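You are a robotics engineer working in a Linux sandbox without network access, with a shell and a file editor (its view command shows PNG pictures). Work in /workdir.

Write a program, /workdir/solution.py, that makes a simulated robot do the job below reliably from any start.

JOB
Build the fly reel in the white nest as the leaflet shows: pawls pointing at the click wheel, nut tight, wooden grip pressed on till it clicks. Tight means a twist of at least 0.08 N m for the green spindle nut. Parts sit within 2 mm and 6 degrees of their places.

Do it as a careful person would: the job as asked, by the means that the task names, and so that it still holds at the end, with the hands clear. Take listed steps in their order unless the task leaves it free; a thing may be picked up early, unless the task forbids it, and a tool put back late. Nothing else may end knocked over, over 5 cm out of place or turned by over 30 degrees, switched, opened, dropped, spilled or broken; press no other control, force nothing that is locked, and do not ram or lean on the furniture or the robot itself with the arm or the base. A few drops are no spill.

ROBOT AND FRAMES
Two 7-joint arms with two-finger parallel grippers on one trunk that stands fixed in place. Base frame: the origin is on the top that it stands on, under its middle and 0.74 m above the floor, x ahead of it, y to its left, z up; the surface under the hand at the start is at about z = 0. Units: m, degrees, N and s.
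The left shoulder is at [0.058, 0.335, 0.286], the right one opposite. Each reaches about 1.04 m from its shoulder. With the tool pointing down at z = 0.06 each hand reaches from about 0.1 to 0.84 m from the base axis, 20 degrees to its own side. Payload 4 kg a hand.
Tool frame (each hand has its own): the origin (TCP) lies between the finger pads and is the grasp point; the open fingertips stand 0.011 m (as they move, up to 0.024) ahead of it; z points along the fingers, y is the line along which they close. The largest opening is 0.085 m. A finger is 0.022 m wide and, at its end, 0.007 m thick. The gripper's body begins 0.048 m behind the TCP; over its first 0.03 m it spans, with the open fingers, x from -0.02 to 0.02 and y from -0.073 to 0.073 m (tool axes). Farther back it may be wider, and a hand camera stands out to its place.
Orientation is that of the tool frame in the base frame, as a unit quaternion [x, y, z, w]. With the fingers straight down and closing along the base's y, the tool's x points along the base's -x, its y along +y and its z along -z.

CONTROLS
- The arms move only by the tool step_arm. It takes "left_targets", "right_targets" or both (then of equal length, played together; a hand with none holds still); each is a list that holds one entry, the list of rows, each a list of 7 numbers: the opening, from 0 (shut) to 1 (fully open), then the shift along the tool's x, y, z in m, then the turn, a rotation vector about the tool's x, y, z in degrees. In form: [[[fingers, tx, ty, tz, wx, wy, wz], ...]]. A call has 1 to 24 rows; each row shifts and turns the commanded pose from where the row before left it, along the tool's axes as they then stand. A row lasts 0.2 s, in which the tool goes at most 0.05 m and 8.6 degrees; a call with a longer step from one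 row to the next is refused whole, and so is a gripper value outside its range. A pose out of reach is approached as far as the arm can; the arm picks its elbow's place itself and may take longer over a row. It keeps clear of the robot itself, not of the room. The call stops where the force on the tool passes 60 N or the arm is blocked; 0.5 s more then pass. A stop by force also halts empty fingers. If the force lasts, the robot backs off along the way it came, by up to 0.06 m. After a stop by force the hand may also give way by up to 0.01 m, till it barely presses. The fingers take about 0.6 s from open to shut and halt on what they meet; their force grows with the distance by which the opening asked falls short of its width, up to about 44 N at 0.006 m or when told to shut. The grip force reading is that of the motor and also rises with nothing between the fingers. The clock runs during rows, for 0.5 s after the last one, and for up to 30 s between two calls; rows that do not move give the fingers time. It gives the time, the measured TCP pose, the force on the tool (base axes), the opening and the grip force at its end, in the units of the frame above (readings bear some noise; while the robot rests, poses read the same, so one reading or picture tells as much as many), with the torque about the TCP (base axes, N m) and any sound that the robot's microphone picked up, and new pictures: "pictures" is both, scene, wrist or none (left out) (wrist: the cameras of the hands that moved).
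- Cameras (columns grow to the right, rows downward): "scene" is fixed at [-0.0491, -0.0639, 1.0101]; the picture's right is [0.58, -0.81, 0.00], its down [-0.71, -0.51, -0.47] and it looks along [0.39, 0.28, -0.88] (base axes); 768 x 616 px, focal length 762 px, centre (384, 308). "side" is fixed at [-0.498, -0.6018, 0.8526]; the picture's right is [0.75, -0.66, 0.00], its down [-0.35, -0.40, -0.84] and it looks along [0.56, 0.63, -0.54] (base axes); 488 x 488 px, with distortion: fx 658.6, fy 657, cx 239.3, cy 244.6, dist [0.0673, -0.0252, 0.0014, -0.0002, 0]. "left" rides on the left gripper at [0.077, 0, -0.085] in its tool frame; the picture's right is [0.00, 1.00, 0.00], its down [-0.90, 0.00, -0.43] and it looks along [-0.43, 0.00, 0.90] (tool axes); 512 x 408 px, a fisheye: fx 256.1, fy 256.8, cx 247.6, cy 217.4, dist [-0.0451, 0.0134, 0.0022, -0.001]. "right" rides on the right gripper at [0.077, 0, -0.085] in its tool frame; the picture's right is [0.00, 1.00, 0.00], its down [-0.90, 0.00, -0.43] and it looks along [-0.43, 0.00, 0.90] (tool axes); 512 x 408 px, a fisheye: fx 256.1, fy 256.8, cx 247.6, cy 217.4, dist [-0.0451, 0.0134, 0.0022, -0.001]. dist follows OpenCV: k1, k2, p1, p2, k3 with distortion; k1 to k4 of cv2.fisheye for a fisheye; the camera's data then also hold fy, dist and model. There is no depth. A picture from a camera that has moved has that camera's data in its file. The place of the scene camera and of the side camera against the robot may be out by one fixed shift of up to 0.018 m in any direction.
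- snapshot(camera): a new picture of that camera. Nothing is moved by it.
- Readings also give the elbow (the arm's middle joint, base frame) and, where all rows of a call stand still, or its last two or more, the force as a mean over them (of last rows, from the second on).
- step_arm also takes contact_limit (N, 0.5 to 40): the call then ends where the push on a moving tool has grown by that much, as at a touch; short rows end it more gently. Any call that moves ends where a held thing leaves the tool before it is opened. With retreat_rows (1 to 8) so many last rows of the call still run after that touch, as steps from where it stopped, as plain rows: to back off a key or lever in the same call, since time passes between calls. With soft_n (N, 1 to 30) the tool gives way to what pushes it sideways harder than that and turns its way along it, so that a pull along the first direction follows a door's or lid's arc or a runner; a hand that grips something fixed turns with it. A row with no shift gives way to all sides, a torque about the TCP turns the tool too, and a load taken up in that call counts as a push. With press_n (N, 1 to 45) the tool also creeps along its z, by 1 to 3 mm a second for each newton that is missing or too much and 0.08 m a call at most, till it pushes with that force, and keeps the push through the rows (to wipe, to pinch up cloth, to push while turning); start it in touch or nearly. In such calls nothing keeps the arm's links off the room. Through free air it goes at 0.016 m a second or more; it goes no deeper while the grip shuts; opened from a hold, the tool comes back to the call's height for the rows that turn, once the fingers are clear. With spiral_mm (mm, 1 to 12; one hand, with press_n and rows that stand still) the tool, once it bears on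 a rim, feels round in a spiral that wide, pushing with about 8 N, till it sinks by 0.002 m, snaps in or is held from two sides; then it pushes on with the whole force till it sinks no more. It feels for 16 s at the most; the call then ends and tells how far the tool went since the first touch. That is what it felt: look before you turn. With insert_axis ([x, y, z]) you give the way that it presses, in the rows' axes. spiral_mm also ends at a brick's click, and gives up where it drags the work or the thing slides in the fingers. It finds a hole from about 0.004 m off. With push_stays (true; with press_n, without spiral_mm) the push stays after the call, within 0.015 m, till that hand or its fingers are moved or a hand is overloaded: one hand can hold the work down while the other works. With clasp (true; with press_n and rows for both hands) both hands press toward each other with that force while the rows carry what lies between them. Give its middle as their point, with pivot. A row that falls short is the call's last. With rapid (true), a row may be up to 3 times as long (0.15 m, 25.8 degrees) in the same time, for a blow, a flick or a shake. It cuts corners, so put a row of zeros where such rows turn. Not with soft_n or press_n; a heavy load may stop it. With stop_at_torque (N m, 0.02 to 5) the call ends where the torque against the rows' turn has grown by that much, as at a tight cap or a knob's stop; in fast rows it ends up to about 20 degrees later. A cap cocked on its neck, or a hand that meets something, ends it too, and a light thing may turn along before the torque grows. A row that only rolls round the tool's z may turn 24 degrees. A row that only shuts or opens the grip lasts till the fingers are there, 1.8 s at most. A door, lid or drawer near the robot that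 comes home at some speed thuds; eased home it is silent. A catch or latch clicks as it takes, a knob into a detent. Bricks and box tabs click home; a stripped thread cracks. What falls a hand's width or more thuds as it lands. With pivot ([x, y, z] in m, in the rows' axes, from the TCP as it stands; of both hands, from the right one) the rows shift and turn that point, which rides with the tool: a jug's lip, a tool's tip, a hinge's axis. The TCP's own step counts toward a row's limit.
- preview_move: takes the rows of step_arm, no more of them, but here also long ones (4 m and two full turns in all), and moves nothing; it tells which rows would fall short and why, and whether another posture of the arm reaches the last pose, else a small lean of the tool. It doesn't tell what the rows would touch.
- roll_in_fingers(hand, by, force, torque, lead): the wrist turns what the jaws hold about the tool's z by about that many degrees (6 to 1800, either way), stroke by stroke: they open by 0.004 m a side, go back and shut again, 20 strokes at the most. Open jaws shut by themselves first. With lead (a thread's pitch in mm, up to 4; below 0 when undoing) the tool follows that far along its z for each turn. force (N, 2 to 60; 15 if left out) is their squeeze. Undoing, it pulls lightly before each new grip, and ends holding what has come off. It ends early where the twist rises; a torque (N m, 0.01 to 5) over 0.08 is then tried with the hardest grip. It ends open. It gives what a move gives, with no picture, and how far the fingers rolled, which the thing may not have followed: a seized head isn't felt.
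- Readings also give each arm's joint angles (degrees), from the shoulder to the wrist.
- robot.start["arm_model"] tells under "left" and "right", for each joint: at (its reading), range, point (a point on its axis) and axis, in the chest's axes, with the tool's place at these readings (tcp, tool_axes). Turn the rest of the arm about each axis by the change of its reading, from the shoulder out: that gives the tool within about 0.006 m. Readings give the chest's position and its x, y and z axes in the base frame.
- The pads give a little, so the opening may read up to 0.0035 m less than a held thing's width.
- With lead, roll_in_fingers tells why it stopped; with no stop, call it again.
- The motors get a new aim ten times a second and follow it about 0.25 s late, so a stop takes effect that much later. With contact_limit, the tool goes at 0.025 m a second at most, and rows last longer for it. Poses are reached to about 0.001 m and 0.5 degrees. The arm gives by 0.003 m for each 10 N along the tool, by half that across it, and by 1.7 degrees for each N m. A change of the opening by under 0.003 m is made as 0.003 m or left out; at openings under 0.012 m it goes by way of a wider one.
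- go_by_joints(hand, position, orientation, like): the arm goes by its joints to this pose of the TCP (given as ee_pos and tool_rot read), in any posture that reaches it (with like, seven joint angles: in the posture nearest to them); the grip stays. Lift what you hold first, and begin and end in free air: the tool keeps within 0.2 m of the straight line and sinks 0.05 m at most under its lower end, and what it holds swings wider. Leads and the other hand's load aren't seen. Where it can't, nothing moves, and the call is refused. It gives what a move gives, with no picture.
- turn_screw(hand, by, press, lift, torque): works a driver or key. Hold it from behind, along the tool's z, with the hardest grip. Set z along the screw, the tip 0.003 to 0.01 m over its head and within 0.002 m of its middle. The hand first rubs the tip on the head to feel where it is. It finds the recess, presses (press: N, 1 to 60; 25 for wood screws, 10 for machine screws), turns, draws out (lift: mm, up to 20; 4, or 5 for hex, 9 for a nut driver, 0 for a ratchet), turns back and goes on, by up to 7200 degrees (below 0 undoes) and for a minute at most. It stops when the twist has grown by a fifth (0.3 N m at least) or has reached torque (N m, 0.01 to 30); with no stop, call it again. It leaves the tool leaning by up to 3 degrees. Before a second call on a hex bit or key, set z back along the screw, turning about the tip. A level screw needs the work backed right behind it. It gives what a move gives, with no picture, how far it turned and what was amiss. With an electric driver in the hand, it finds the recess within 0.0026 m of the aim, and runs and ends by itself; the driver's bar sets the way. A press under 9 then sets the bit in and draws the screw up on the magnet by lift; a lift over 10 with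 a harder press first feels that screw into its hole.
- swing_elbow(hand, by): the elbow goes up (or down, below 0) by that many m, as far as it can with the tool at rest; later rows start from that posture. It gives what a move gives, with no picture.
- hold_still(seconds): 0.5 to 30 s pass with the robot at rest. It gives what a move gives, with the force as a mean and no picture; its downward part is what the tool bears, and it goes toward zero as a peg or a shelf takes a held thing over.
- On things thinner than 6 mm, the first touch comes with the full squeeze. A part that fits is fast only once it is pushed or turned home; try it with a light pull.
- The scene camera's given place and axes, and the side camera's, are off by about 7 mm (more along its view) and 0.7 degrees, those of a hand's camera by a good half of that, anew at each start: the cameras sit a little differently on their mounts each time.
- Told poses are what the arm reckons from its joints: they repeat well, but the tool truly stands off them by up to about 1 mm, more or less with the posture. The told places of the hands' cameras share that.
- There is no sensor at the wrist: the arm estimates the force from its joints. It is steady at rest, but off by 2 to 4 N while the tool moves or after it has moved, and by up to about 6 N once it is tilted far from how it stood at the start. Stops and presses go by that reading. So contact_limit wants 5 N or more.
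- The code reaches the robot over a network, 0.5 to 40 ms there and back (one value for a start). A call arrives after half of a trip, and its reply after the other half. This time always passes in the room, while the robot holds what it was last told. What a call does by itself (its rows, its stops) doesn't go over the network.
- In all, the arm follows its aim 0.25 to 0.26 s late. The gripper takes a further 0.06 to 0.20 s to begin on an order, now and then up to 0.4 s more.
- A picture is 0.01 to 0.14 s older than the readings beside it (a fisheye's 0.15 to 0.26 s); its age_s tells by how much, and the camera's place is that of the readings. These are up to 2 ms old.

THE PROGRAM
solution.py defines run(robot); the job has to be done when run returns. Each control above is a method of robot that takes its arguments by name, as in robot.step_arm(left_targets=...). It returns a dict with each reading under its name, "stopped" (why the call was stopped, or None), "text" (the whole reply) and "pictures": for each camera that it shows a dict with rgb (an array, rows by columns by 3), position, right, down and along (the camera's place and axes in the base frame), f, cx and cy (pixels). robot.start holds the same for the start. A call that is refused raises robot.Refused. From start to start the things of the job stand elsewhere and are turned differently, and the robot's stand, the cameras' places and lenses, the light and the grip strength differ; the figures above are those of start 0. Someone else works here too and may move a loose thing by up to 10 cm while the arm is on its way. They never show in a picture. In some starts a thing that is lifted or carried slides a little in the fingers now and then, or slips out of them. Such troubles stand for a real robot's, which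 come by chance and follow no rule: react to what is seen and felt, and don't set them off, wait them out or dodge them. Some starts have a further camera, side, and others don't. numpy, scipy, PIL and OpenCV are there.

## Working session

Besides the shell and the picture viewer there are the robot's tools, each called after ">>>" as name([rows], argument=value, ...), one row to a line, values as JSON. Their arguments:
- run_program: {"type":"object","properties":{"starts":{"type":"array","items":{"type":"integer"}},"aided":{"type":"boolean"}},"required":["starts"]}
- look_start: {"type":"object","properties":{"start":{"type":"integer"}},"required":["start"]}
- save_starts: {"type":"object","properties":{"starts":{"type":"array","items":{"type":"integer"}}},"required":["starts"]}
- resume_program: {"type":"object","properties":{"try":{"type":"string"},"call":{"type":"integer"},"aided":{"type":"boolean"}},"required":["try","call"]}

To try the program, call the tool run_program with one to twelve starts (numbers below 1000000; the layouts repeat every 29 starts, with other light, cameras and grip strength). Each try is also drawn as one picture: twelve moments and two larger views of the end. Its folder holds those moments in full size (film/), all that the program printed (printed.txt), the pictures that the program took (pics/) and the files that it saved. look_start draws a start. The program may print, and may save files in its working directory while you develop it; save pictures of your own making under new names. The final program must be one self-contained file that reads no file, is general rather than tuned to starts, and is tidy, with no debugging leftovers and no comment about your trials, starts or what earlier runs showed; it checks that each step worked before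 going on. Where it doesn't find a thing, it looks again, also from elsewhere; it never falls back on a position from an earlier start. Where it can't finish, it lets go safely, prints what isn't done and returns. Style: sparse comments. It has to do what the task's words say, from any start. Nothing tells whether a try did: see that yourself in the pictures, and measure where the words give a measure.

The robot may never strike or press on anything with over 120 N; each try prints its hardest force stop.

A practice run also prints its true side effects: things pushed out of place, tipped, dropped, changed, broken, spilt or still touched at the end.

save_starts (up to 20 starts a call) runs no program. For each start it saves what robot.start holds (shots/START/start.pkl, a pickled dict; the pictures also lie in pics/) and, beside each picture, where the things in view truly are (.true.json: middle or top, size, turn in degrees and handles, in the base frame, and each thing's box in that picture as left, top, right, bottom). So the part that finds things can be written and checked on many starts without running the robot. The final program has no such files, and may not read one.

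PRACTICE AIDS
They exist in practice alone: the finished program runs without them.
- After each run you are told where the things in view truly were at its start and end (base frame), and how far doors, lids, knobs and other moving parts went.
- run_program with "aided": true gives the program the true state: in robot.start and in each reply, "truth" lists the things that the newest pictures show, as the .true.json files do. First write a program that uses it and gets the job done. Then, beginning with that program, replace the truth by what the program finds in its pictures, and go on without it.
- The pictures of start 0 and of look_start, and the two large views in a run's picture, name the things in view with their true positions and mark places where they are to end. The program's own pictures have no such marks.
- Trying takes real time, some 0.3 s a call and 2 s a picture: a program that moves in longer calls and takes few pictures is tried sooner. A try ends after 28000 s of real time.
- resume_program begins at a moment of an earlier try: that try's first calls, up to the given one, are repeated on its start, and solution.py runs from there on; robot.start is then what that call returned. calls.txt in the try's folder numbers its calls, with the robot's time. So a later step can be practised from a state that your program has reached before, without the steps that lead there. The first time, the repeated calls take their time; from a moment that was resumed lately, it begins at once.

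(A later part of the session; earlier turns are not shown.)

View /workdir/v/a.png

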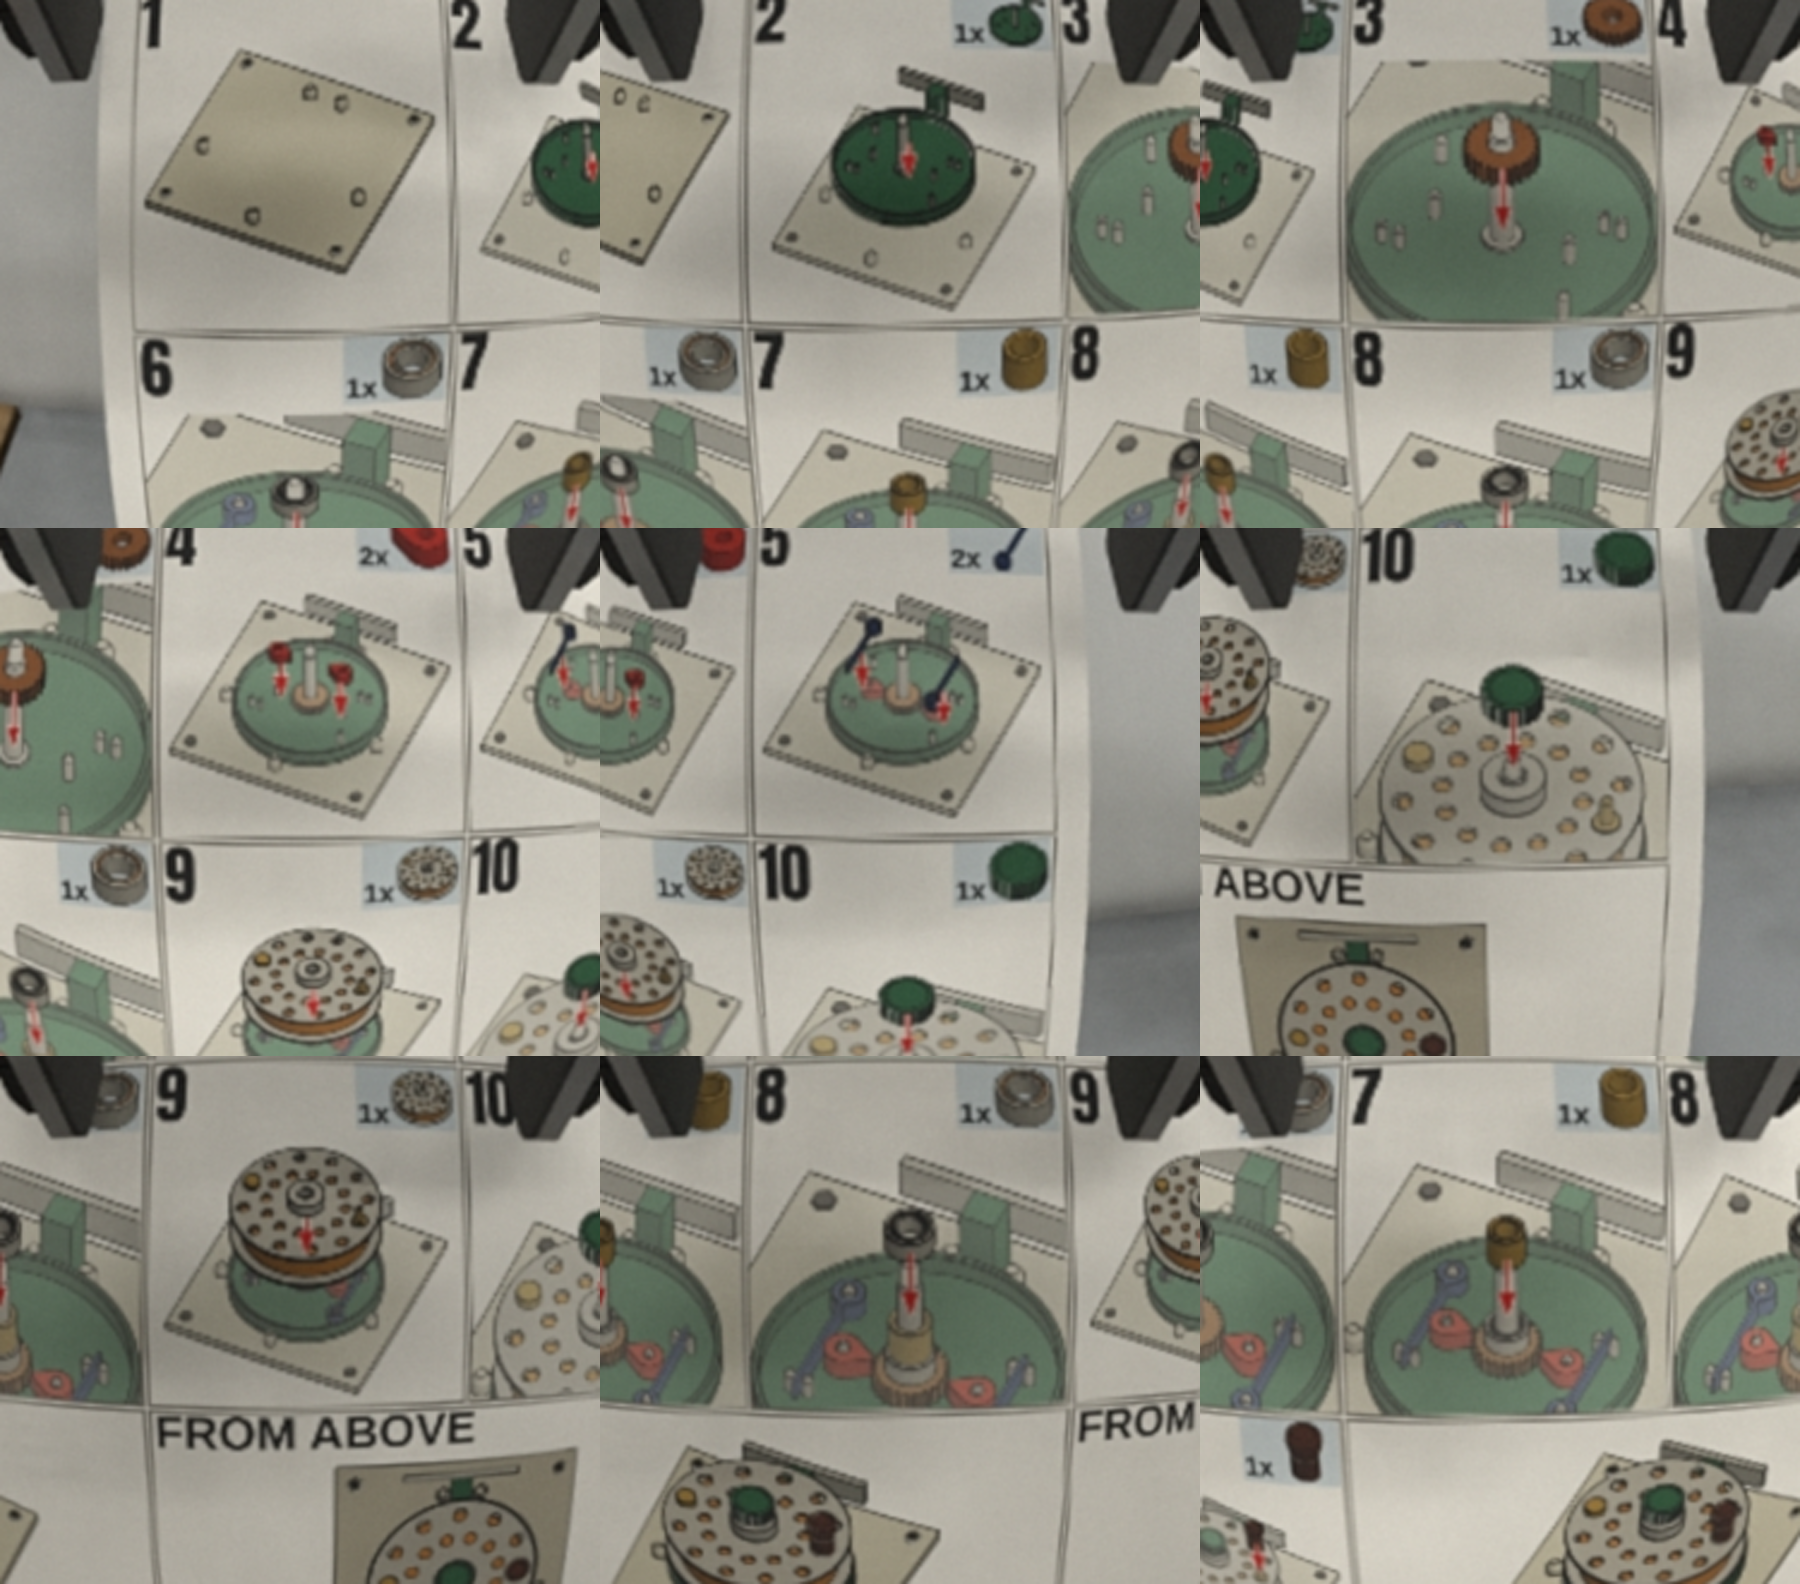

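```bash
cd /workdir; python3 -c "
import cv2,glob,numpy as np
fs=sorted(glob.glob('runs/003_start13/pics/*_left.png'))
ims=[cv2.imread(f)[::-1,::-1] for f in fs[1:]]
a=[cv2.resize(i[90:310,140:390],None,fx=3,fy=3,interpolation=cv2.INTER_CUBIC) for i in ims[9:13]]
cv2.imwrite('v/a.png',np.vstack([np.hstack(a[:2]),np.hstack(a[2:])]))
a=[cv2.resize(i[::-1,::-1],None,fx=1.8,fy=1.8,interpolation=cv2.INTER_CUBIC) for i in ims[14:18]]
cv2.imwrite('v/b.png',np.vstack([np.hstack(a[:2]),np.hstack(a[2:])]))
"; head -c 3300 runs/003_start13/printed.txt | tail -c 1200
```

```text
ze': [0.034, 0.034, 0.019], 'yaw': -88.0, 'tilt': 0, 'foot_top_z': [0.0, 0.019]}, {'name': 'rusty bearing', 'centre': [0.278, -0.245, 0.006], 'size': [0.022, 0.022, 0.011], 'yaw': -88.0, 'tilt': 0, 'foot_top_z': [0.0, 0.011]}]
move right [ 0.35 -0.35  0.3 ] err mm [ 0.2 -0.4 -0.5] deg [-0.11 -0.11  0.  ] None 4.1
time_s: 4.1
left_ee_pos: [0.4836, 0.249, 0.2888]
left_tool_rot: [0.0, 1.0, 0.001, 0.001]
left_wrist_force: [-0.1, 0.2, -0.2]
left_moment: [-0.05, 0.01, -0.01]
left_grip_width: 0.0853
left_grip_force: 0.1
left_joint angles: [-33.6, 42.8, -85.3, 86.8, 42.8, 89.1, 129.3]
left_elbow: [0.2879, 0.495, 0.5992]
right_ee_pos: [0.3502, -0.3504, 0.2995]
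right_tool_rot: [0.0, 1.0, 0.001, 0.001]
right_wrist_force: [0.9, -0.5, 0.1]
right_moment: [0.32, 0.3, 0.05]
right_grip_width: 0.0853
right_grip_force: 0.0
right_joint angles: [-86.4, 7.9, -88.7, 107.6, 8.2, 72.3, 175.3]
right_elbow: [0.052, -0.3819, 0.7041]
right joints allow a turn about the tool's z of: [360.0, -70.0]
chest position: [0.0001, -0.0001, 0.2858]
chest axes: [[1.0, 0.0, 0.0], [0.0, 1.0, 0.0], [0.0, 0.0, 1.0]]
move left [0.35 0.25 0.3 ] err mm [ 0.3  0.4 -0.1] deg [-0.11  0.04 -0.33] None 5.8
move left [0.5591 0.268  0.
```

View /workdir/v/a.png

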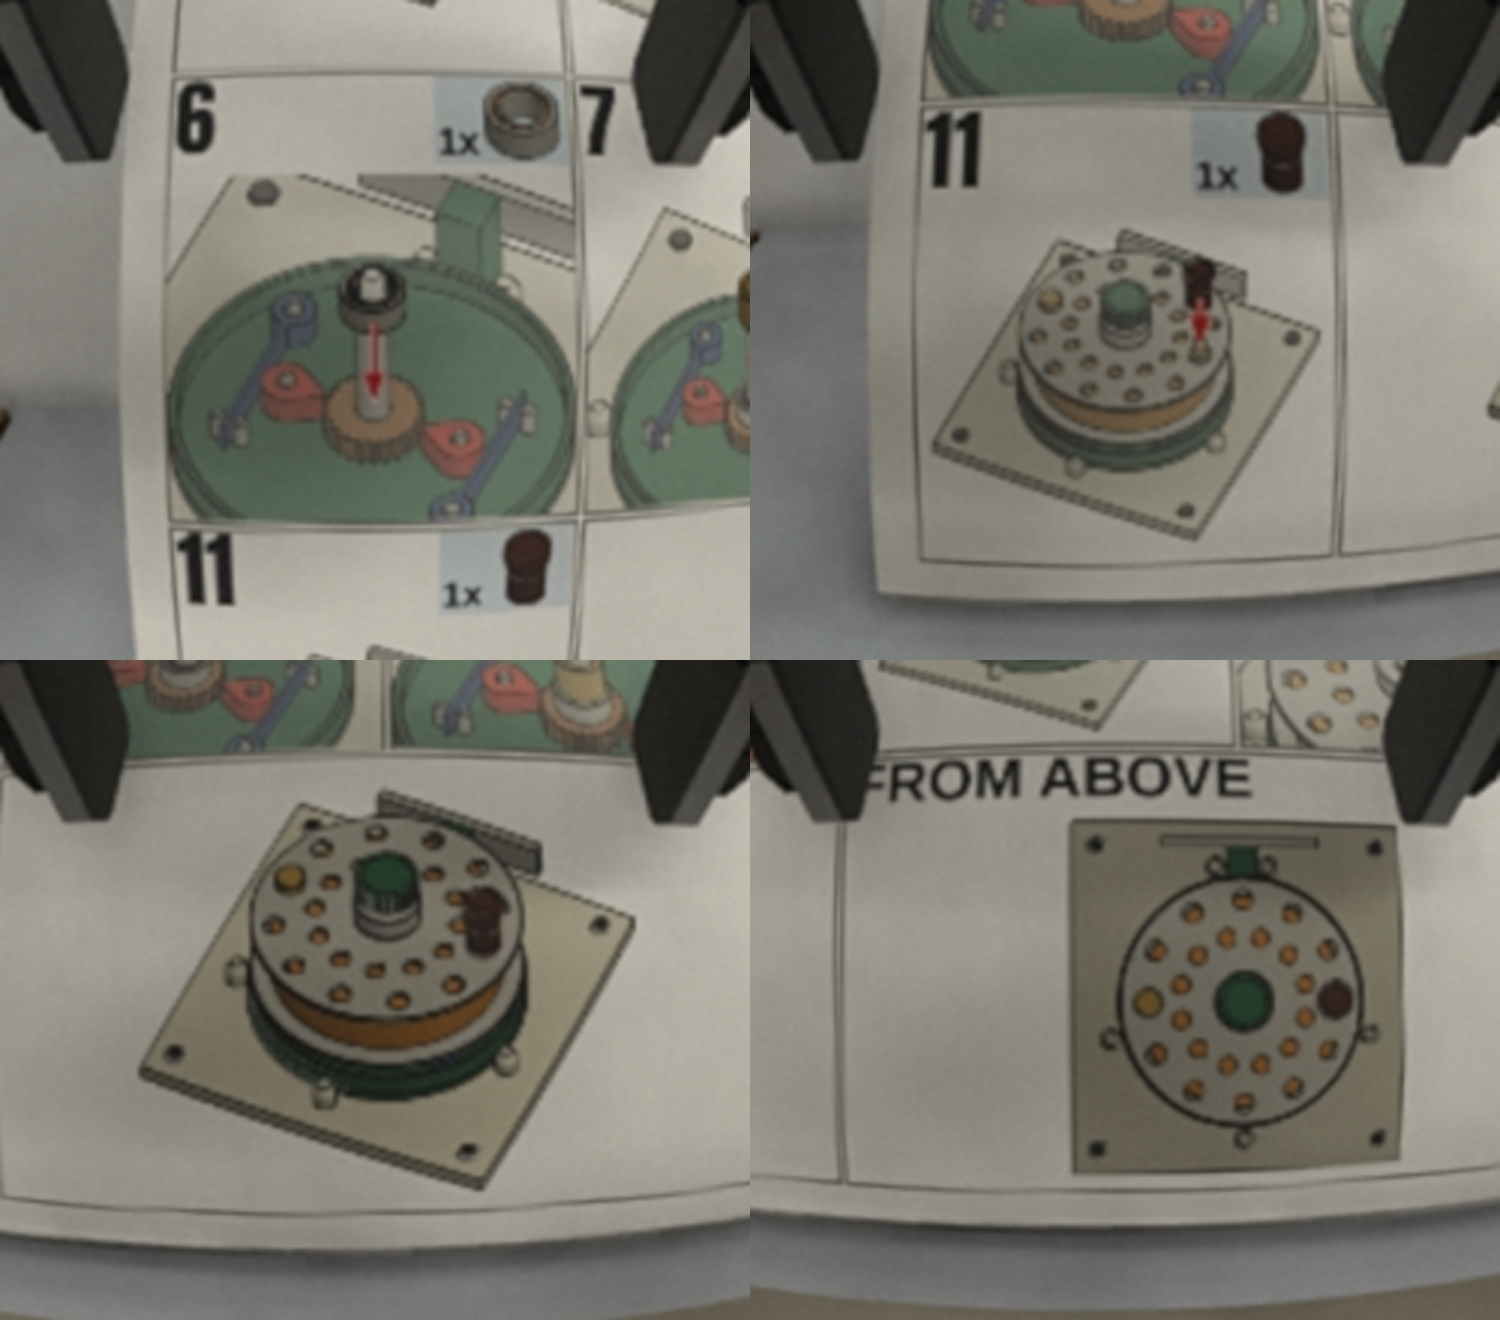

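View /workdir/v/b.png

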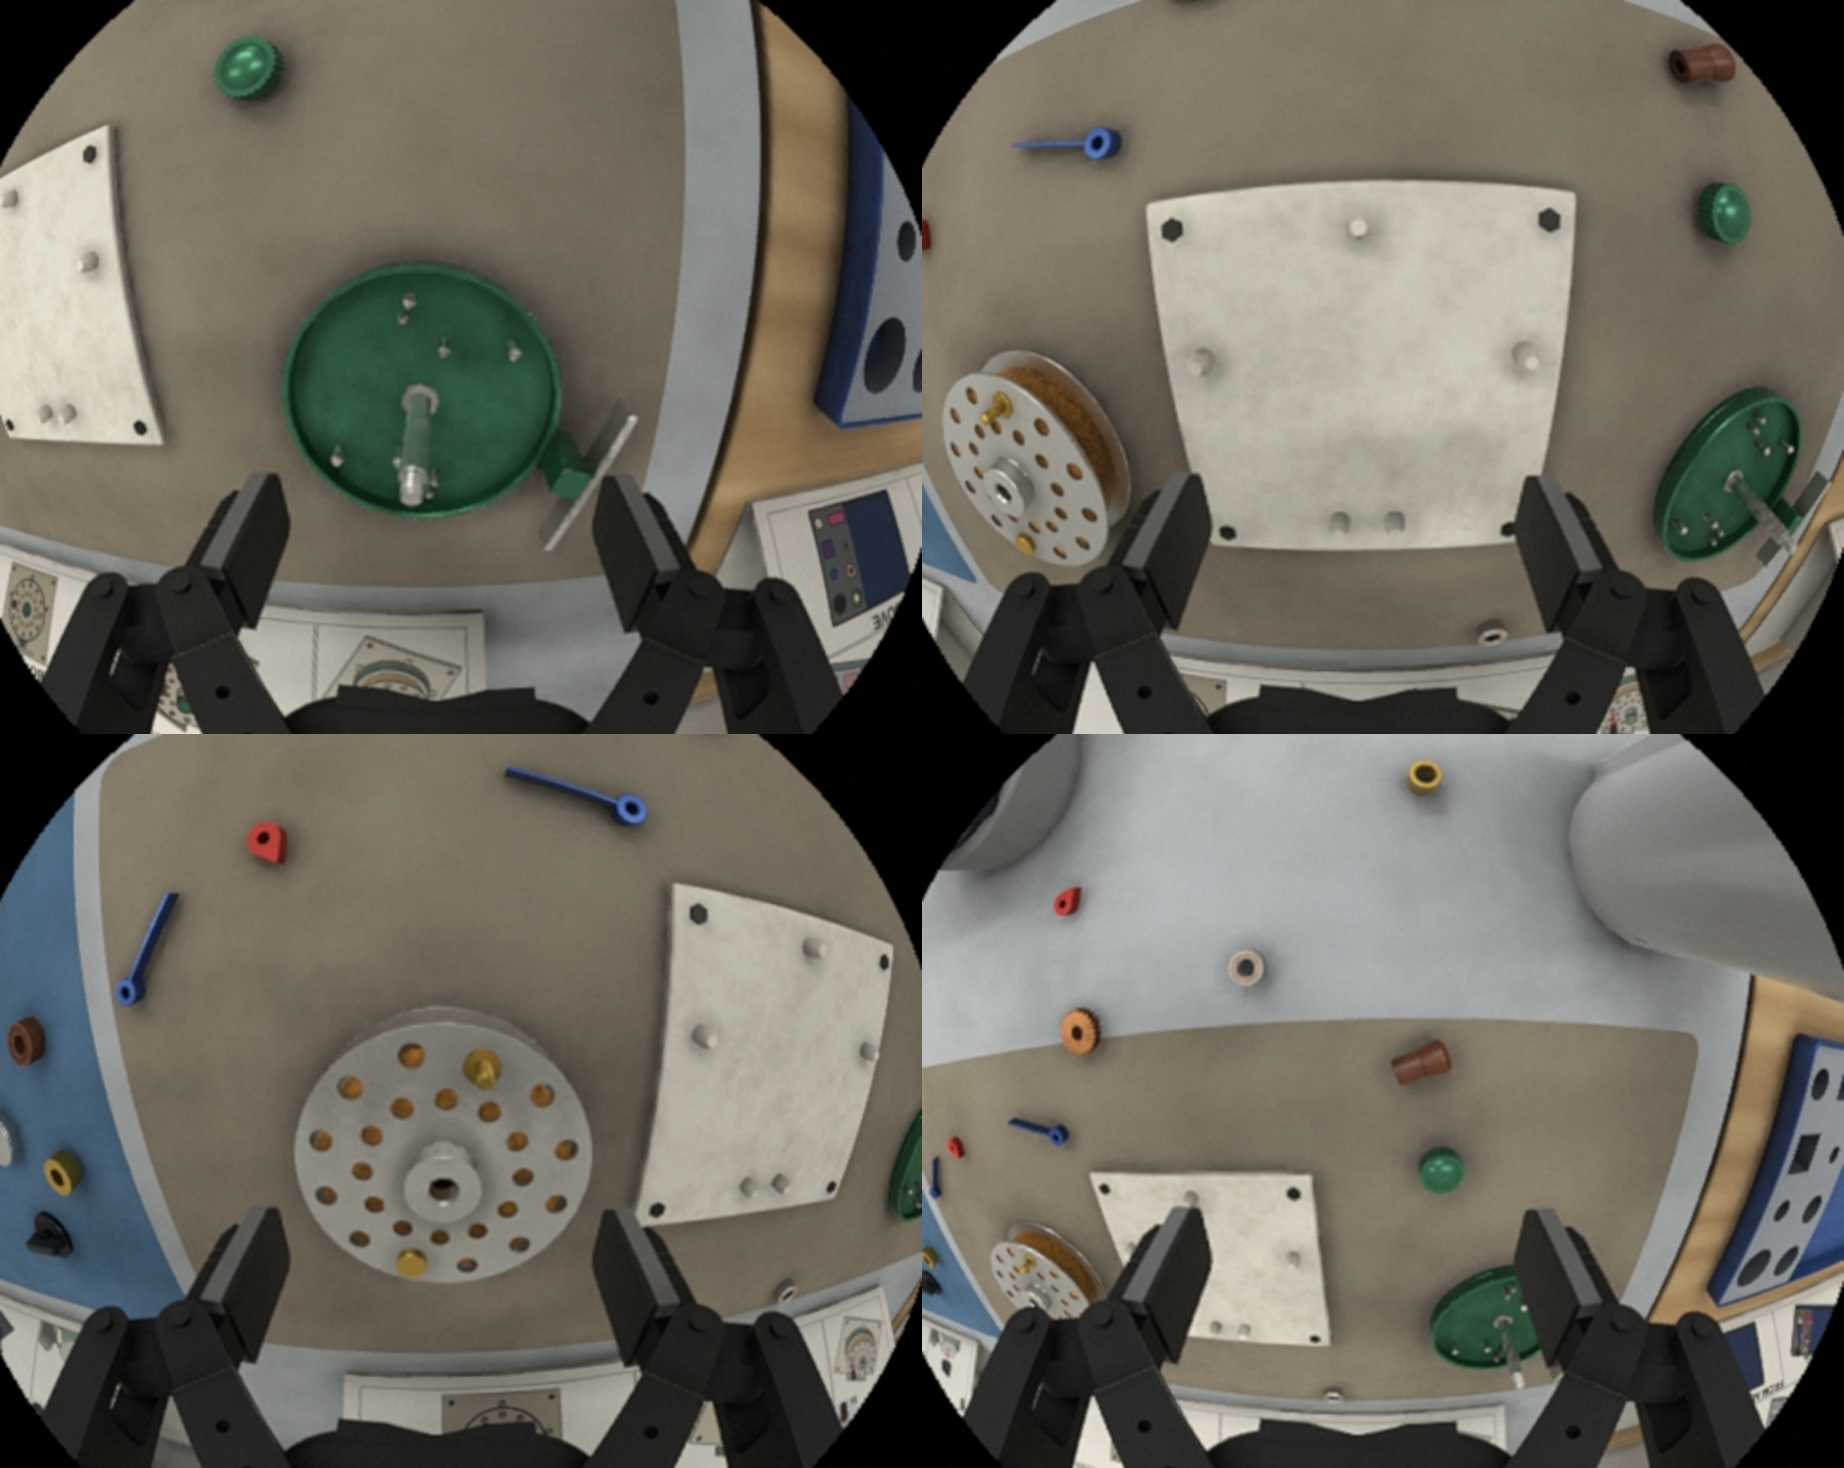

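```bash
cd /workdir; python3 -c "
import pickle, numpy as np, cv2
from scipy.spatial.transform import Rotation as Rot
np.set_printoptions(precision=4,suppress=True,linewidth=200)
ims=[]
for s in range(12):
    d=pickle.load(open(f'shots/{s}/start.pkl','rb'))
    for h in ('left','right'):
        p=d['pictures'][h]; R=Rot.from_quat(d[h+'_tool_rot']).as_matrix()
        R2=np.array(d['chest axes']).T@np.array(d['arm_model'][h]['tool_axes']).T
        if s<6: print(s,h,R2.T@(p['position']-d[h+'_ee_pos']),R2.T@p['right'],R2.T@p['along'],p['f'],p['fy'],p['cx'],p['cy'],p['dist'])
    ims.append(d['pictures']['left']['rgb'][...,::-1])
cv2.imwrite('v/a.png',np.vstack([np.hstack(ims[i:i+4]) for i in (0,4,8)]))
"; grep -h -o '\"dist.*' shots/*/pics/000_left.json | cut -c1-50| sort | uniq -c
```

```text
0 left [ 0.0774  0.0012 -0.0837] [ 0.0025  1.     -0.0005] [-0.4286  0.0015  0.9034] 256.1 256.8 247.6 217.4 [-0.0451  0.0134  0.0022 -0.001 ]
0 right [ 0.0769  0.0012 -0.0852] [ 0.003   1.     -0.0003] [-0.4287  0.0016  0.9035] 256.1 256.8 247.6 217.4 [-0.0451  0.0134  0.0022 -0.001 ]
1 left [ 0.0772  0.0013 -0.0838] [0.0003 1.     0.0007] [-0.4296 -0.0005  0.9031] 256.1 256.8 247.6 217.4 [-0.0451  0.0134  0.0022 -0.001 ]
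1 right [ 0.077   0.0009 -0.085 ] [0.0004 1.     0.0007] [-0.4297 -0.0004  0.903 ] 256.1 256.8 247.6 217.4 [-0.0451  0.0134  0.0022 -0.001 ]
2 left [ 0.0774  0.0018 -0.084 ] [-0.0007  1.     -0.001 ] [-0.4305  0.0006  0.9027] 256.1 256.8 247.6 217.4 [-0.0451  0.0134  0.0022 -0.001 ]
2 right [ 0.0768  0.0009 -0.0851] [-0.0006  1.     -0.001 ] [-0.4302  0.0007  0.9028] 256.1 256.8 247.6 217.4 [-0.0451  0.0134  0.0022 -0.001 ]
3 left [ 0.0773  0.0016 -0.0839] [ 0.0002  1.     -0.001 ] [-0.4303  0.001   0.9026] 256.1 256.8 247.6 217.4 [-0.0451  0.0134  0.0022 -0.001 ]
3 right [ 0.0769  0.0008 -0.0853] [ 0.0002  1.     -0.0009] [-0.4301  0.0009  0.9028] 256.1 256.8 247.6 217.4 [-0.0451  0.0134  0.0022 -0.001 ]
4 left [ 0.077   0.0016 -0.0838] [0.0003 1.     0.0001] [-0.4298  0.      0.9029] 256.1 256.8 247.6 217.4 [-0.0451  0.0134  0.0022 -0.001 ]
4 right [ 0.0769  0.0012 -0.0851] [ 0.0002  1.     -0.0001] [-0.4299  0.0003  0.9029] 256.1 256.8 247.6 217.4 [-0.0451  0.0134  0.0022 -0.001 ]
5 left [ 0.0775  0.0013 -0.0839] [ 0.0014  1.     -0.0005] [-0.4313  0.0011  0.9022] 256.1 256.8 247.6 217.4 [-0.0451  0.0134  0.0022 -0.001 ]
5 right [ 0.0768  0.0007 -0.0852] [ 0.0018  1.     -0.0005] [-0.4317  0.0013  0.902 ] 256.1 256.8 247.6 217.4 [-0.0451  0.0134  0.0022 -0.001 ]
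     29 "dist": [-0.0451, 0.0134, 0.0022, -0.001], "model"grep: warning: stray \ before "
```

View /workdir/v/a.png

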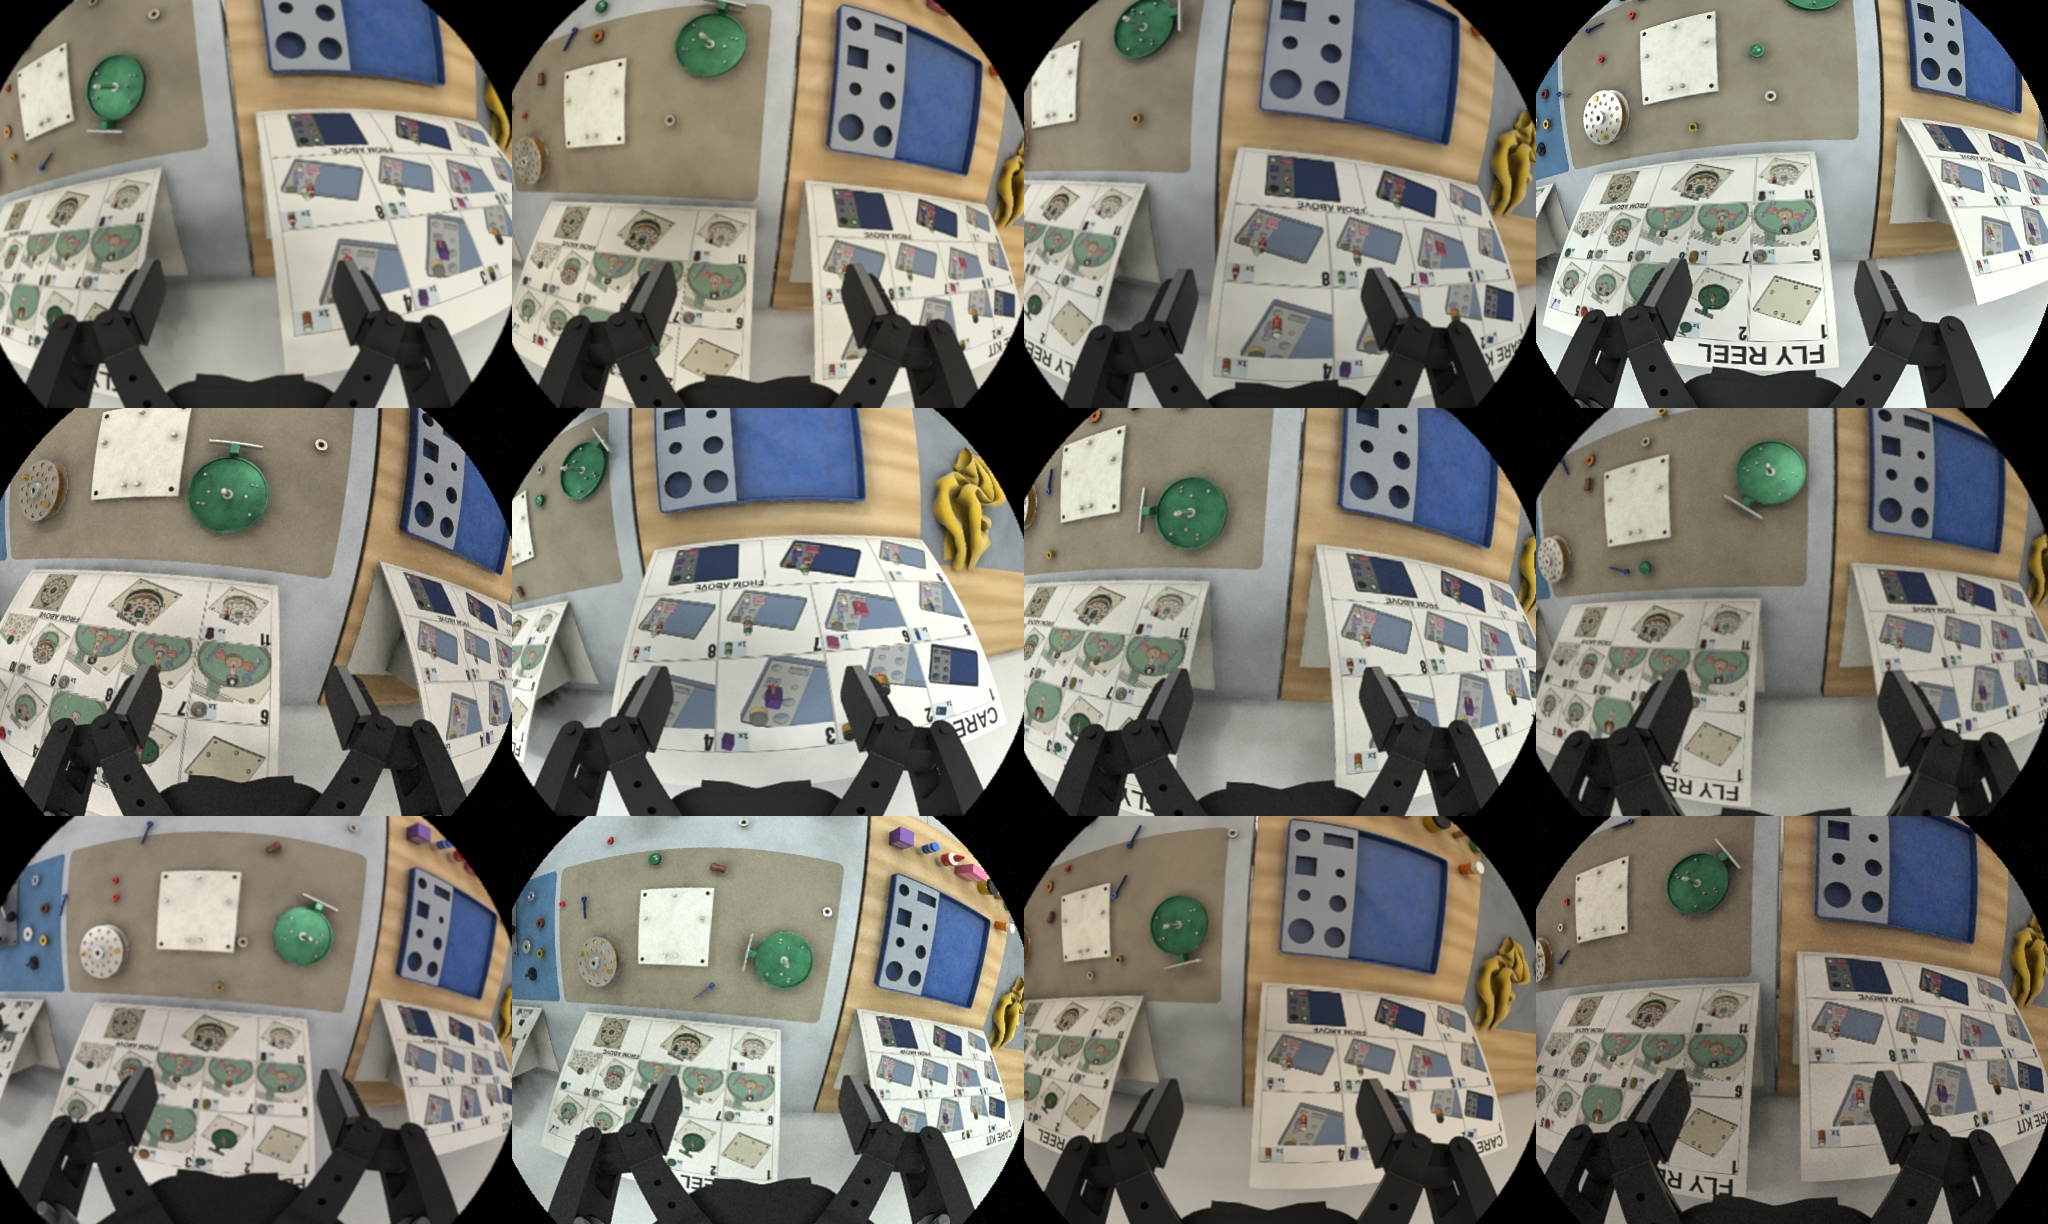

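```bash
cd /workdir; cat > devlib.py <<'E'
import numpy as np, math, pickle
from scipy.spatial.transform import Rotation as Rot
np.set_printoptions(precision=4, suppress=True, linewidth=200)
LOG = []
def down(yaw=0.0, pitch=0.0):
    R = np.array([[-1., 0, 0], [0, 1, 0], [0, 0, -1]])
    return Rot.from_euler('z', yaw, degrees=True).as_matrix() @ Rot.from_euler('y', -pitch, degrees=True).as_matrix() @ R

class Arm:
    def __init__(s, robot, side):
        s.robot, s.side = robot, side
        s.grip = 1.0
        s.read(robot.start)
    def read(s, r):
        s.r = r
        s.p = np.array(r[s.side + '_ee_pos']); s.R = Rot.from_quat(r[s.side + '_tool_rot']).as_matrix()
    def rows(s, p, R, step=0.04, turn=8.0):
        rv = Rot.from_matrix(s.R.T @ R).as_rotvec()
        n = max(1, math.ceil(max(np.linalg.norm(p - s.p) / step, np.degrees(np.linalg.norm(rv)) / turn)))
        rows = []
        for i in range(n):
            Ri = s.R @ Rot.from_rotvec(rv * i / n).as_matrix()
            rows.append([s.grip] + list(Ri.T @ (p - s.p) / n) + list(np.degrees(rv) / n))
        return rows
    def move(s, p, R=None, step=0.04, turn=8.0, hold=0, **kw):
        R = s.R if R is None else R
        p = np.array(p, float)
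        rows = s.rows(p, R, step, turn) + [[s.grip] + [0] * 6] * hold
        for i in range(0, len(rows), 24):
            r = s.robot.step_arm(**{s.side + '_targets': [rows[i:i + 24]]}, **kw)
        s.read(r)
        print('move', s.side, np.round(p, 4), 'err mm', np.round((s.p - p) * 1000, 2), 'deg', np.round(np.degrees(Rot.from_matrix(R.T @ s.R).as_rotvec()), 2), r['stopped'], r['time_s'], r[s.side + '_joint angles'], r[s.side + '_wrist_force'], r[s.side + '_grip_width'])
        return r
    def snap(s, tag=''):
        s.read(s.robot.step_arm(**{s.side + '_targets': [[[s.grip] + [0] * 6]]}))
        r = s.robot.snapshot(camera=s.side)
        LOG.append(dict(tag=tag, side=s.side, pic=r['pictures'][s.side], read={k: v for k, v in s.r.items() if k != 'pictures'}))
        return r
def save():
    pickle.dump(LOG, open('log.pkl', 'wb'))
E
cat > exp.py <<'E'
def run(robot):
    L, Rr = Arm(robot, 'left'), Arm(robot, 'right')
    Rr.move([0.35, -0.2, 0.3], down(60))
    r = robot.preview_move(left_targets=[L.rows(np.array([0.169, 0.218, 0.12]), down(), 0.2)])
    print(r)
    nest = np.array([0.297, 0.104, 0])
    fr = np.array([0.349, 0.294, 0])
    L.move([0.32, 0.15, 0.15], down(0))
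    for yaw in (0, 45, 90, 135, 180, 225, 180, 90, 0):
        L.move(nest + [0, 0, 0.09], down(yaw)); L.snap('nest')
    L.move(nest + [0, 0, 0.04], down(0)); L.snap('nest')
    L.move(nest + [0.07, 0, 0.06], down(0, -20)); L.snap('nest')
    L.move(nest + [0.07, 0, 0.12], down(0)); L.snap('nest')
    L.move(nest + [0, 0, 0.09], down(0, 25)); L.snap('nest')
    L.move(fr + [0, 0, 0.12], down(20))
    for yaw in (20, 65, 110, 155, 200, 245, 290, 335):
        d = down(yaw)
        L.move(fr + [0, 0, 0.07], d); L.snap('frame')
        L.move(fr + [0, 0, 0.03] - d[:, 0] * 0.04, d); L.snap('frame')
        L.move(fr + [0, 0, 0.07], d)
    L.move(fr + [0, 0, 0.15], down(335))
    L.move([0.35, 0.4, 0.2], down(200))
    L.move([0.35, 0.4, 0.2], down(100))
    for g in (1, 0.8, 0.6, 0.4, 0.3, 0.2, 0.1, 0):
        L.grip = g
        L.move(L.p, hold=5); L.snap('grip')
    Rr.move(nest + [0, 0, 0.15], down(0))
    for yaw in (0, -45, -90, -135, -180, -225, -180, -90, 0):
        Rr.move(nest + [0, 0, 0.09], down(yaw)); Rr.snap('nest')
    Rr.move(nest + [0, 0, 0.04], down(0)); Rr.snap('nest')
    Rr.move(nest + [0.07, 0, 0.06], down(0, -20)); Rr.snap('nest')
    Rr.move(nest + [0.07, 0, 0.12], down(0)); Rr.snap('nest')
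    Rr.move(nest + [0, 0, 0.09], down(0, 25)); Rr.snap('nest')
    save()
E
cat devlib.py exp.py > solution.py
```

```text
(no output)
```

>>> run_program(starts=[13], aided=true)

```text
start 13: the program ran to its end; ended at 139 s after 166 calls; force stops 0; side effects: none; picture: runs/004_start13/film.png
truly, at the start (base frame, m): fly reel frame middle [0.349, 0.294, 0.031], turned -21.0 degrees; bronze click wheel middle [0.149, 0.047, 0.004], turned 8.0 degrees; red pawl middle [0.081, 0.047, 0.004], turned -45.0 degrees; pawl spring middle [0.251, -0.156, 0.004], turned 53.0 degrees; small spool bearing middle [0.126, 0.142, 0.004], turned -66.0 degrees; red pawl middle [0.222, -0.103, 0.004], turned -153.0 degrees; pawl spring middle [0.205, -0.003, 0.004], turned 167.0 degrees; small spool bearing middle [0.44, 0.169, 0.004], turned -78.0 degrees; brass bearing spacer middle [0.041, 0.216, 0.007], turned 31.0 degrees; fly reel spool middle [0.33, -0.047, 0.02], turned 163.0 degrees; green spindle nut middle [0.224, 0.231, 0.007], turned 139.0 degrees; wooden grip middle [0.169, 0.218, 0.007], turned -67.0 degrees; fly reel leaflet middle [0.572, 0.108, 0.133], turned -88.0 degrees; knurled rotor nut middle [0.348, -0.243, 0.007], turned -88.0 degrees; winged drag nut middle [0.399, -0.292, 0.01], turned -88.0 degrees; rusty bearing middle [0.278, -0.245, 0.006], turned -88.0 degrees
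truly, at the end (base frame, m): fly reel frame middle [0.349, 0.281, 0.031], turned -7.0 degrees; bronze click wheel middle [0.149, 0.047, 0.004], turned 8.0 degrees; red pawl middle [0.081, 0.047, 0.004], turned -45.0 degrees; pawl spring middle [0.251, -0.156, 0.004], turned 53.0 degrees; small spool bearing middle [0.126, 0.142, 0.004], turned -66.0 degrees; red pawl middle [0.222, -0.103, 0.004], turned -153.0 degrees; pawl spring middle [0.205, -0.003, 0.004], turned 167.0 degrees; small spool bearing middle [0.44, 0.169, 0.004], turned -78.0 degrees; brass bearing spacer middle [0.041, 0.216, 0.007], turned 31.0 degrees; fly reel spool middle [0.33, -0.047, 0.02], turned 163.0 degrees; green spindle nut middle [0.224, 0.231, 0.007], turned 139.0 degrees; wooden grip middle [0.169, 0.218, 0.007], turned -67.0 degrees; fly reel leaflet middle [0.572, 0.108, 0.133], turned -88.0 degrees; care kit case middle [0.239, 0.614, 0.012], turned -88.0 degrees; care kit leaflet middle [0.496, 0.666, 0.133], turned -88.0 degrees; purple disc box middle [0.058, 0.474, 0.022], turned -88.0 degrees
 -0.6, 0.7] 0.0172
move left [0.35   0.3999 0.1995] err mm [0. 0. 0.] deg [0. 0. 0.] None 102.2 [-2.8, 6.8, 11.9, 121.6, -1.5, 51.7, 95.6] [-1.2, -0.7, 0.7] 0.0088
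move left [0.35   0.3999 0.1995] err mm [0. 0. 0.] deg [0. 0. 0.] None 104.8 [-2.8, 6.8, 11.9, 121.6, -1.5, 51.7, 95.6] [-1.3, -0.7, 0.6] 0.0
move right [0.297 0.104 0.15 ] err mm [-0.3  1.1 -0.9] deg [0.46 0.23 0.11] None 108.0 [33.7, 43.7, -48.5, 88.5, 34.9, 64.4, 90.0] [0.3, 1.9, -0.1] 0.0853
move right [0.297 0.104 0.09 ] err mm [-0.1  0.5  0.3] deg [-0.34 -0.23  0.11] None 109.1 [35.1, 47.6, -44.9, 93.2, 39.5, 55.6, 86.3] [0.4, 0.3, 1.3] 0.0853
move right [0.297 0.104 0.09 ] err mm [ 0.3 -0.2 -0.3] deg [-0.06  0.15  0.03] None 111.5 [40.7, 44.0, -33.8, 93.2, 29.3, 51.8, 49.4] [2.2, 0.9, -0.3] 0.0853
move right [0.297 0.104 0.09 ] err mm [-0.1 -0.2 -0.2] deg [0.24 0.08 0.  ] None 113.9 [47.3, 41.3, -22.1, 93.4, 18.8, 49.1, 13.1] [0.4, 2.8, -0.9] 0.0853
move right [0.297 0.104 0.09 ] err mm [ 0.4 -0.5 -0.3] deg [-0.27 -0.24  0.08] None 116.3 [55.2, 39.7, -9.6, 93.4, 8.6, 48.0, -23.6] [0.6, 1.5, -0.9] 0.0853
move right [0.297 0.104 0.09 ] err mm [-0.3  1.   1.3] deg [0.23 0.   0.11] None 118.8 [62.7, 38.7, 2.4, 94.1, -2.2, 47.1, -59.5] [1.2, 0.7, -0.2] 0.0853
move right [0.297 0.104 0.09 ] err mm [-0.2  0.  -0.5] deg [-0.11  0.04  0.18] None 121.2 [70.5, 39.3, 14.7, 94.3, -12.5, 48.1, -95.8] [-0.7, 1.7, 0.5] 0.0853
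move right [0.297 0.104 0.09 ] err mm [0.1 0.3 0.2] deg [-0.11  0.23 -0.11] None 123.6 [62.9, 38.8, 2.5, 94.0, -1.9, 47.2, -59.6] [1.3, -0.3, -1.4] 0.0853
move right [0.297 0.104 0.09 ] err mm [ 0.2 -0.1  0.3] deg [-0.08  0.08 -0.16] None 127.2 [47.6, 41.2, -22.0, 93.5, 19.1, 49.0, 12.9] [0.9, 1.8, 0.5] 0.0853
move right [0.297 0.104 0.09 ] err mm [ 0.2 -0.3  0.5] deg [-0.23  0.   -0.23] None 130.8 [34.8, 47.7, -45.0, 93.1, 39.1, 55.8, 87.1] [-0.4, -0.4, 0.8] 0.0853
move right [0.297 0.104 0.04 ] err mm [-0.3 -0.5 -0.5] deg [0.34 0.11 0.  ] None 132.4 [36.9, 52.2, -41.3, 94.6, 42.6, 50.4, 84.2] [1.3, 3.4, 1.0] 0.0853
move right [0.367 0.104 0.06 ] err mm [0.  0.7 0.4] deg [ 0.15 -0.08 -0.21] None 134.3 [24.4, 65.0, -51.0, 69.4, 29.5, 73.2, 110.7] [-1.3, 0.1, -0.7] 0.0853
move right [0.367 0.104 0.12 ] err mm [ 0.3 -0.1  0. ] deg [-0.46  0.34  0.23] None 136.1 [29.4, 49.3, -46.7, 83.1, 37.5, 63.7, 97.0] [0.1, 1.0, -0.8] 0.0853
move right [0.297 0.104 0.09 ] err mm [ 1.  -0.8 -1. ] deg [ 0.36 -0.29  0.04] None 138.1 [58.6, 41.2, -26.8, 104.2, 59.5, 51.1, 56.6] [1.7, -0.3, 0.3] 0.0853
```

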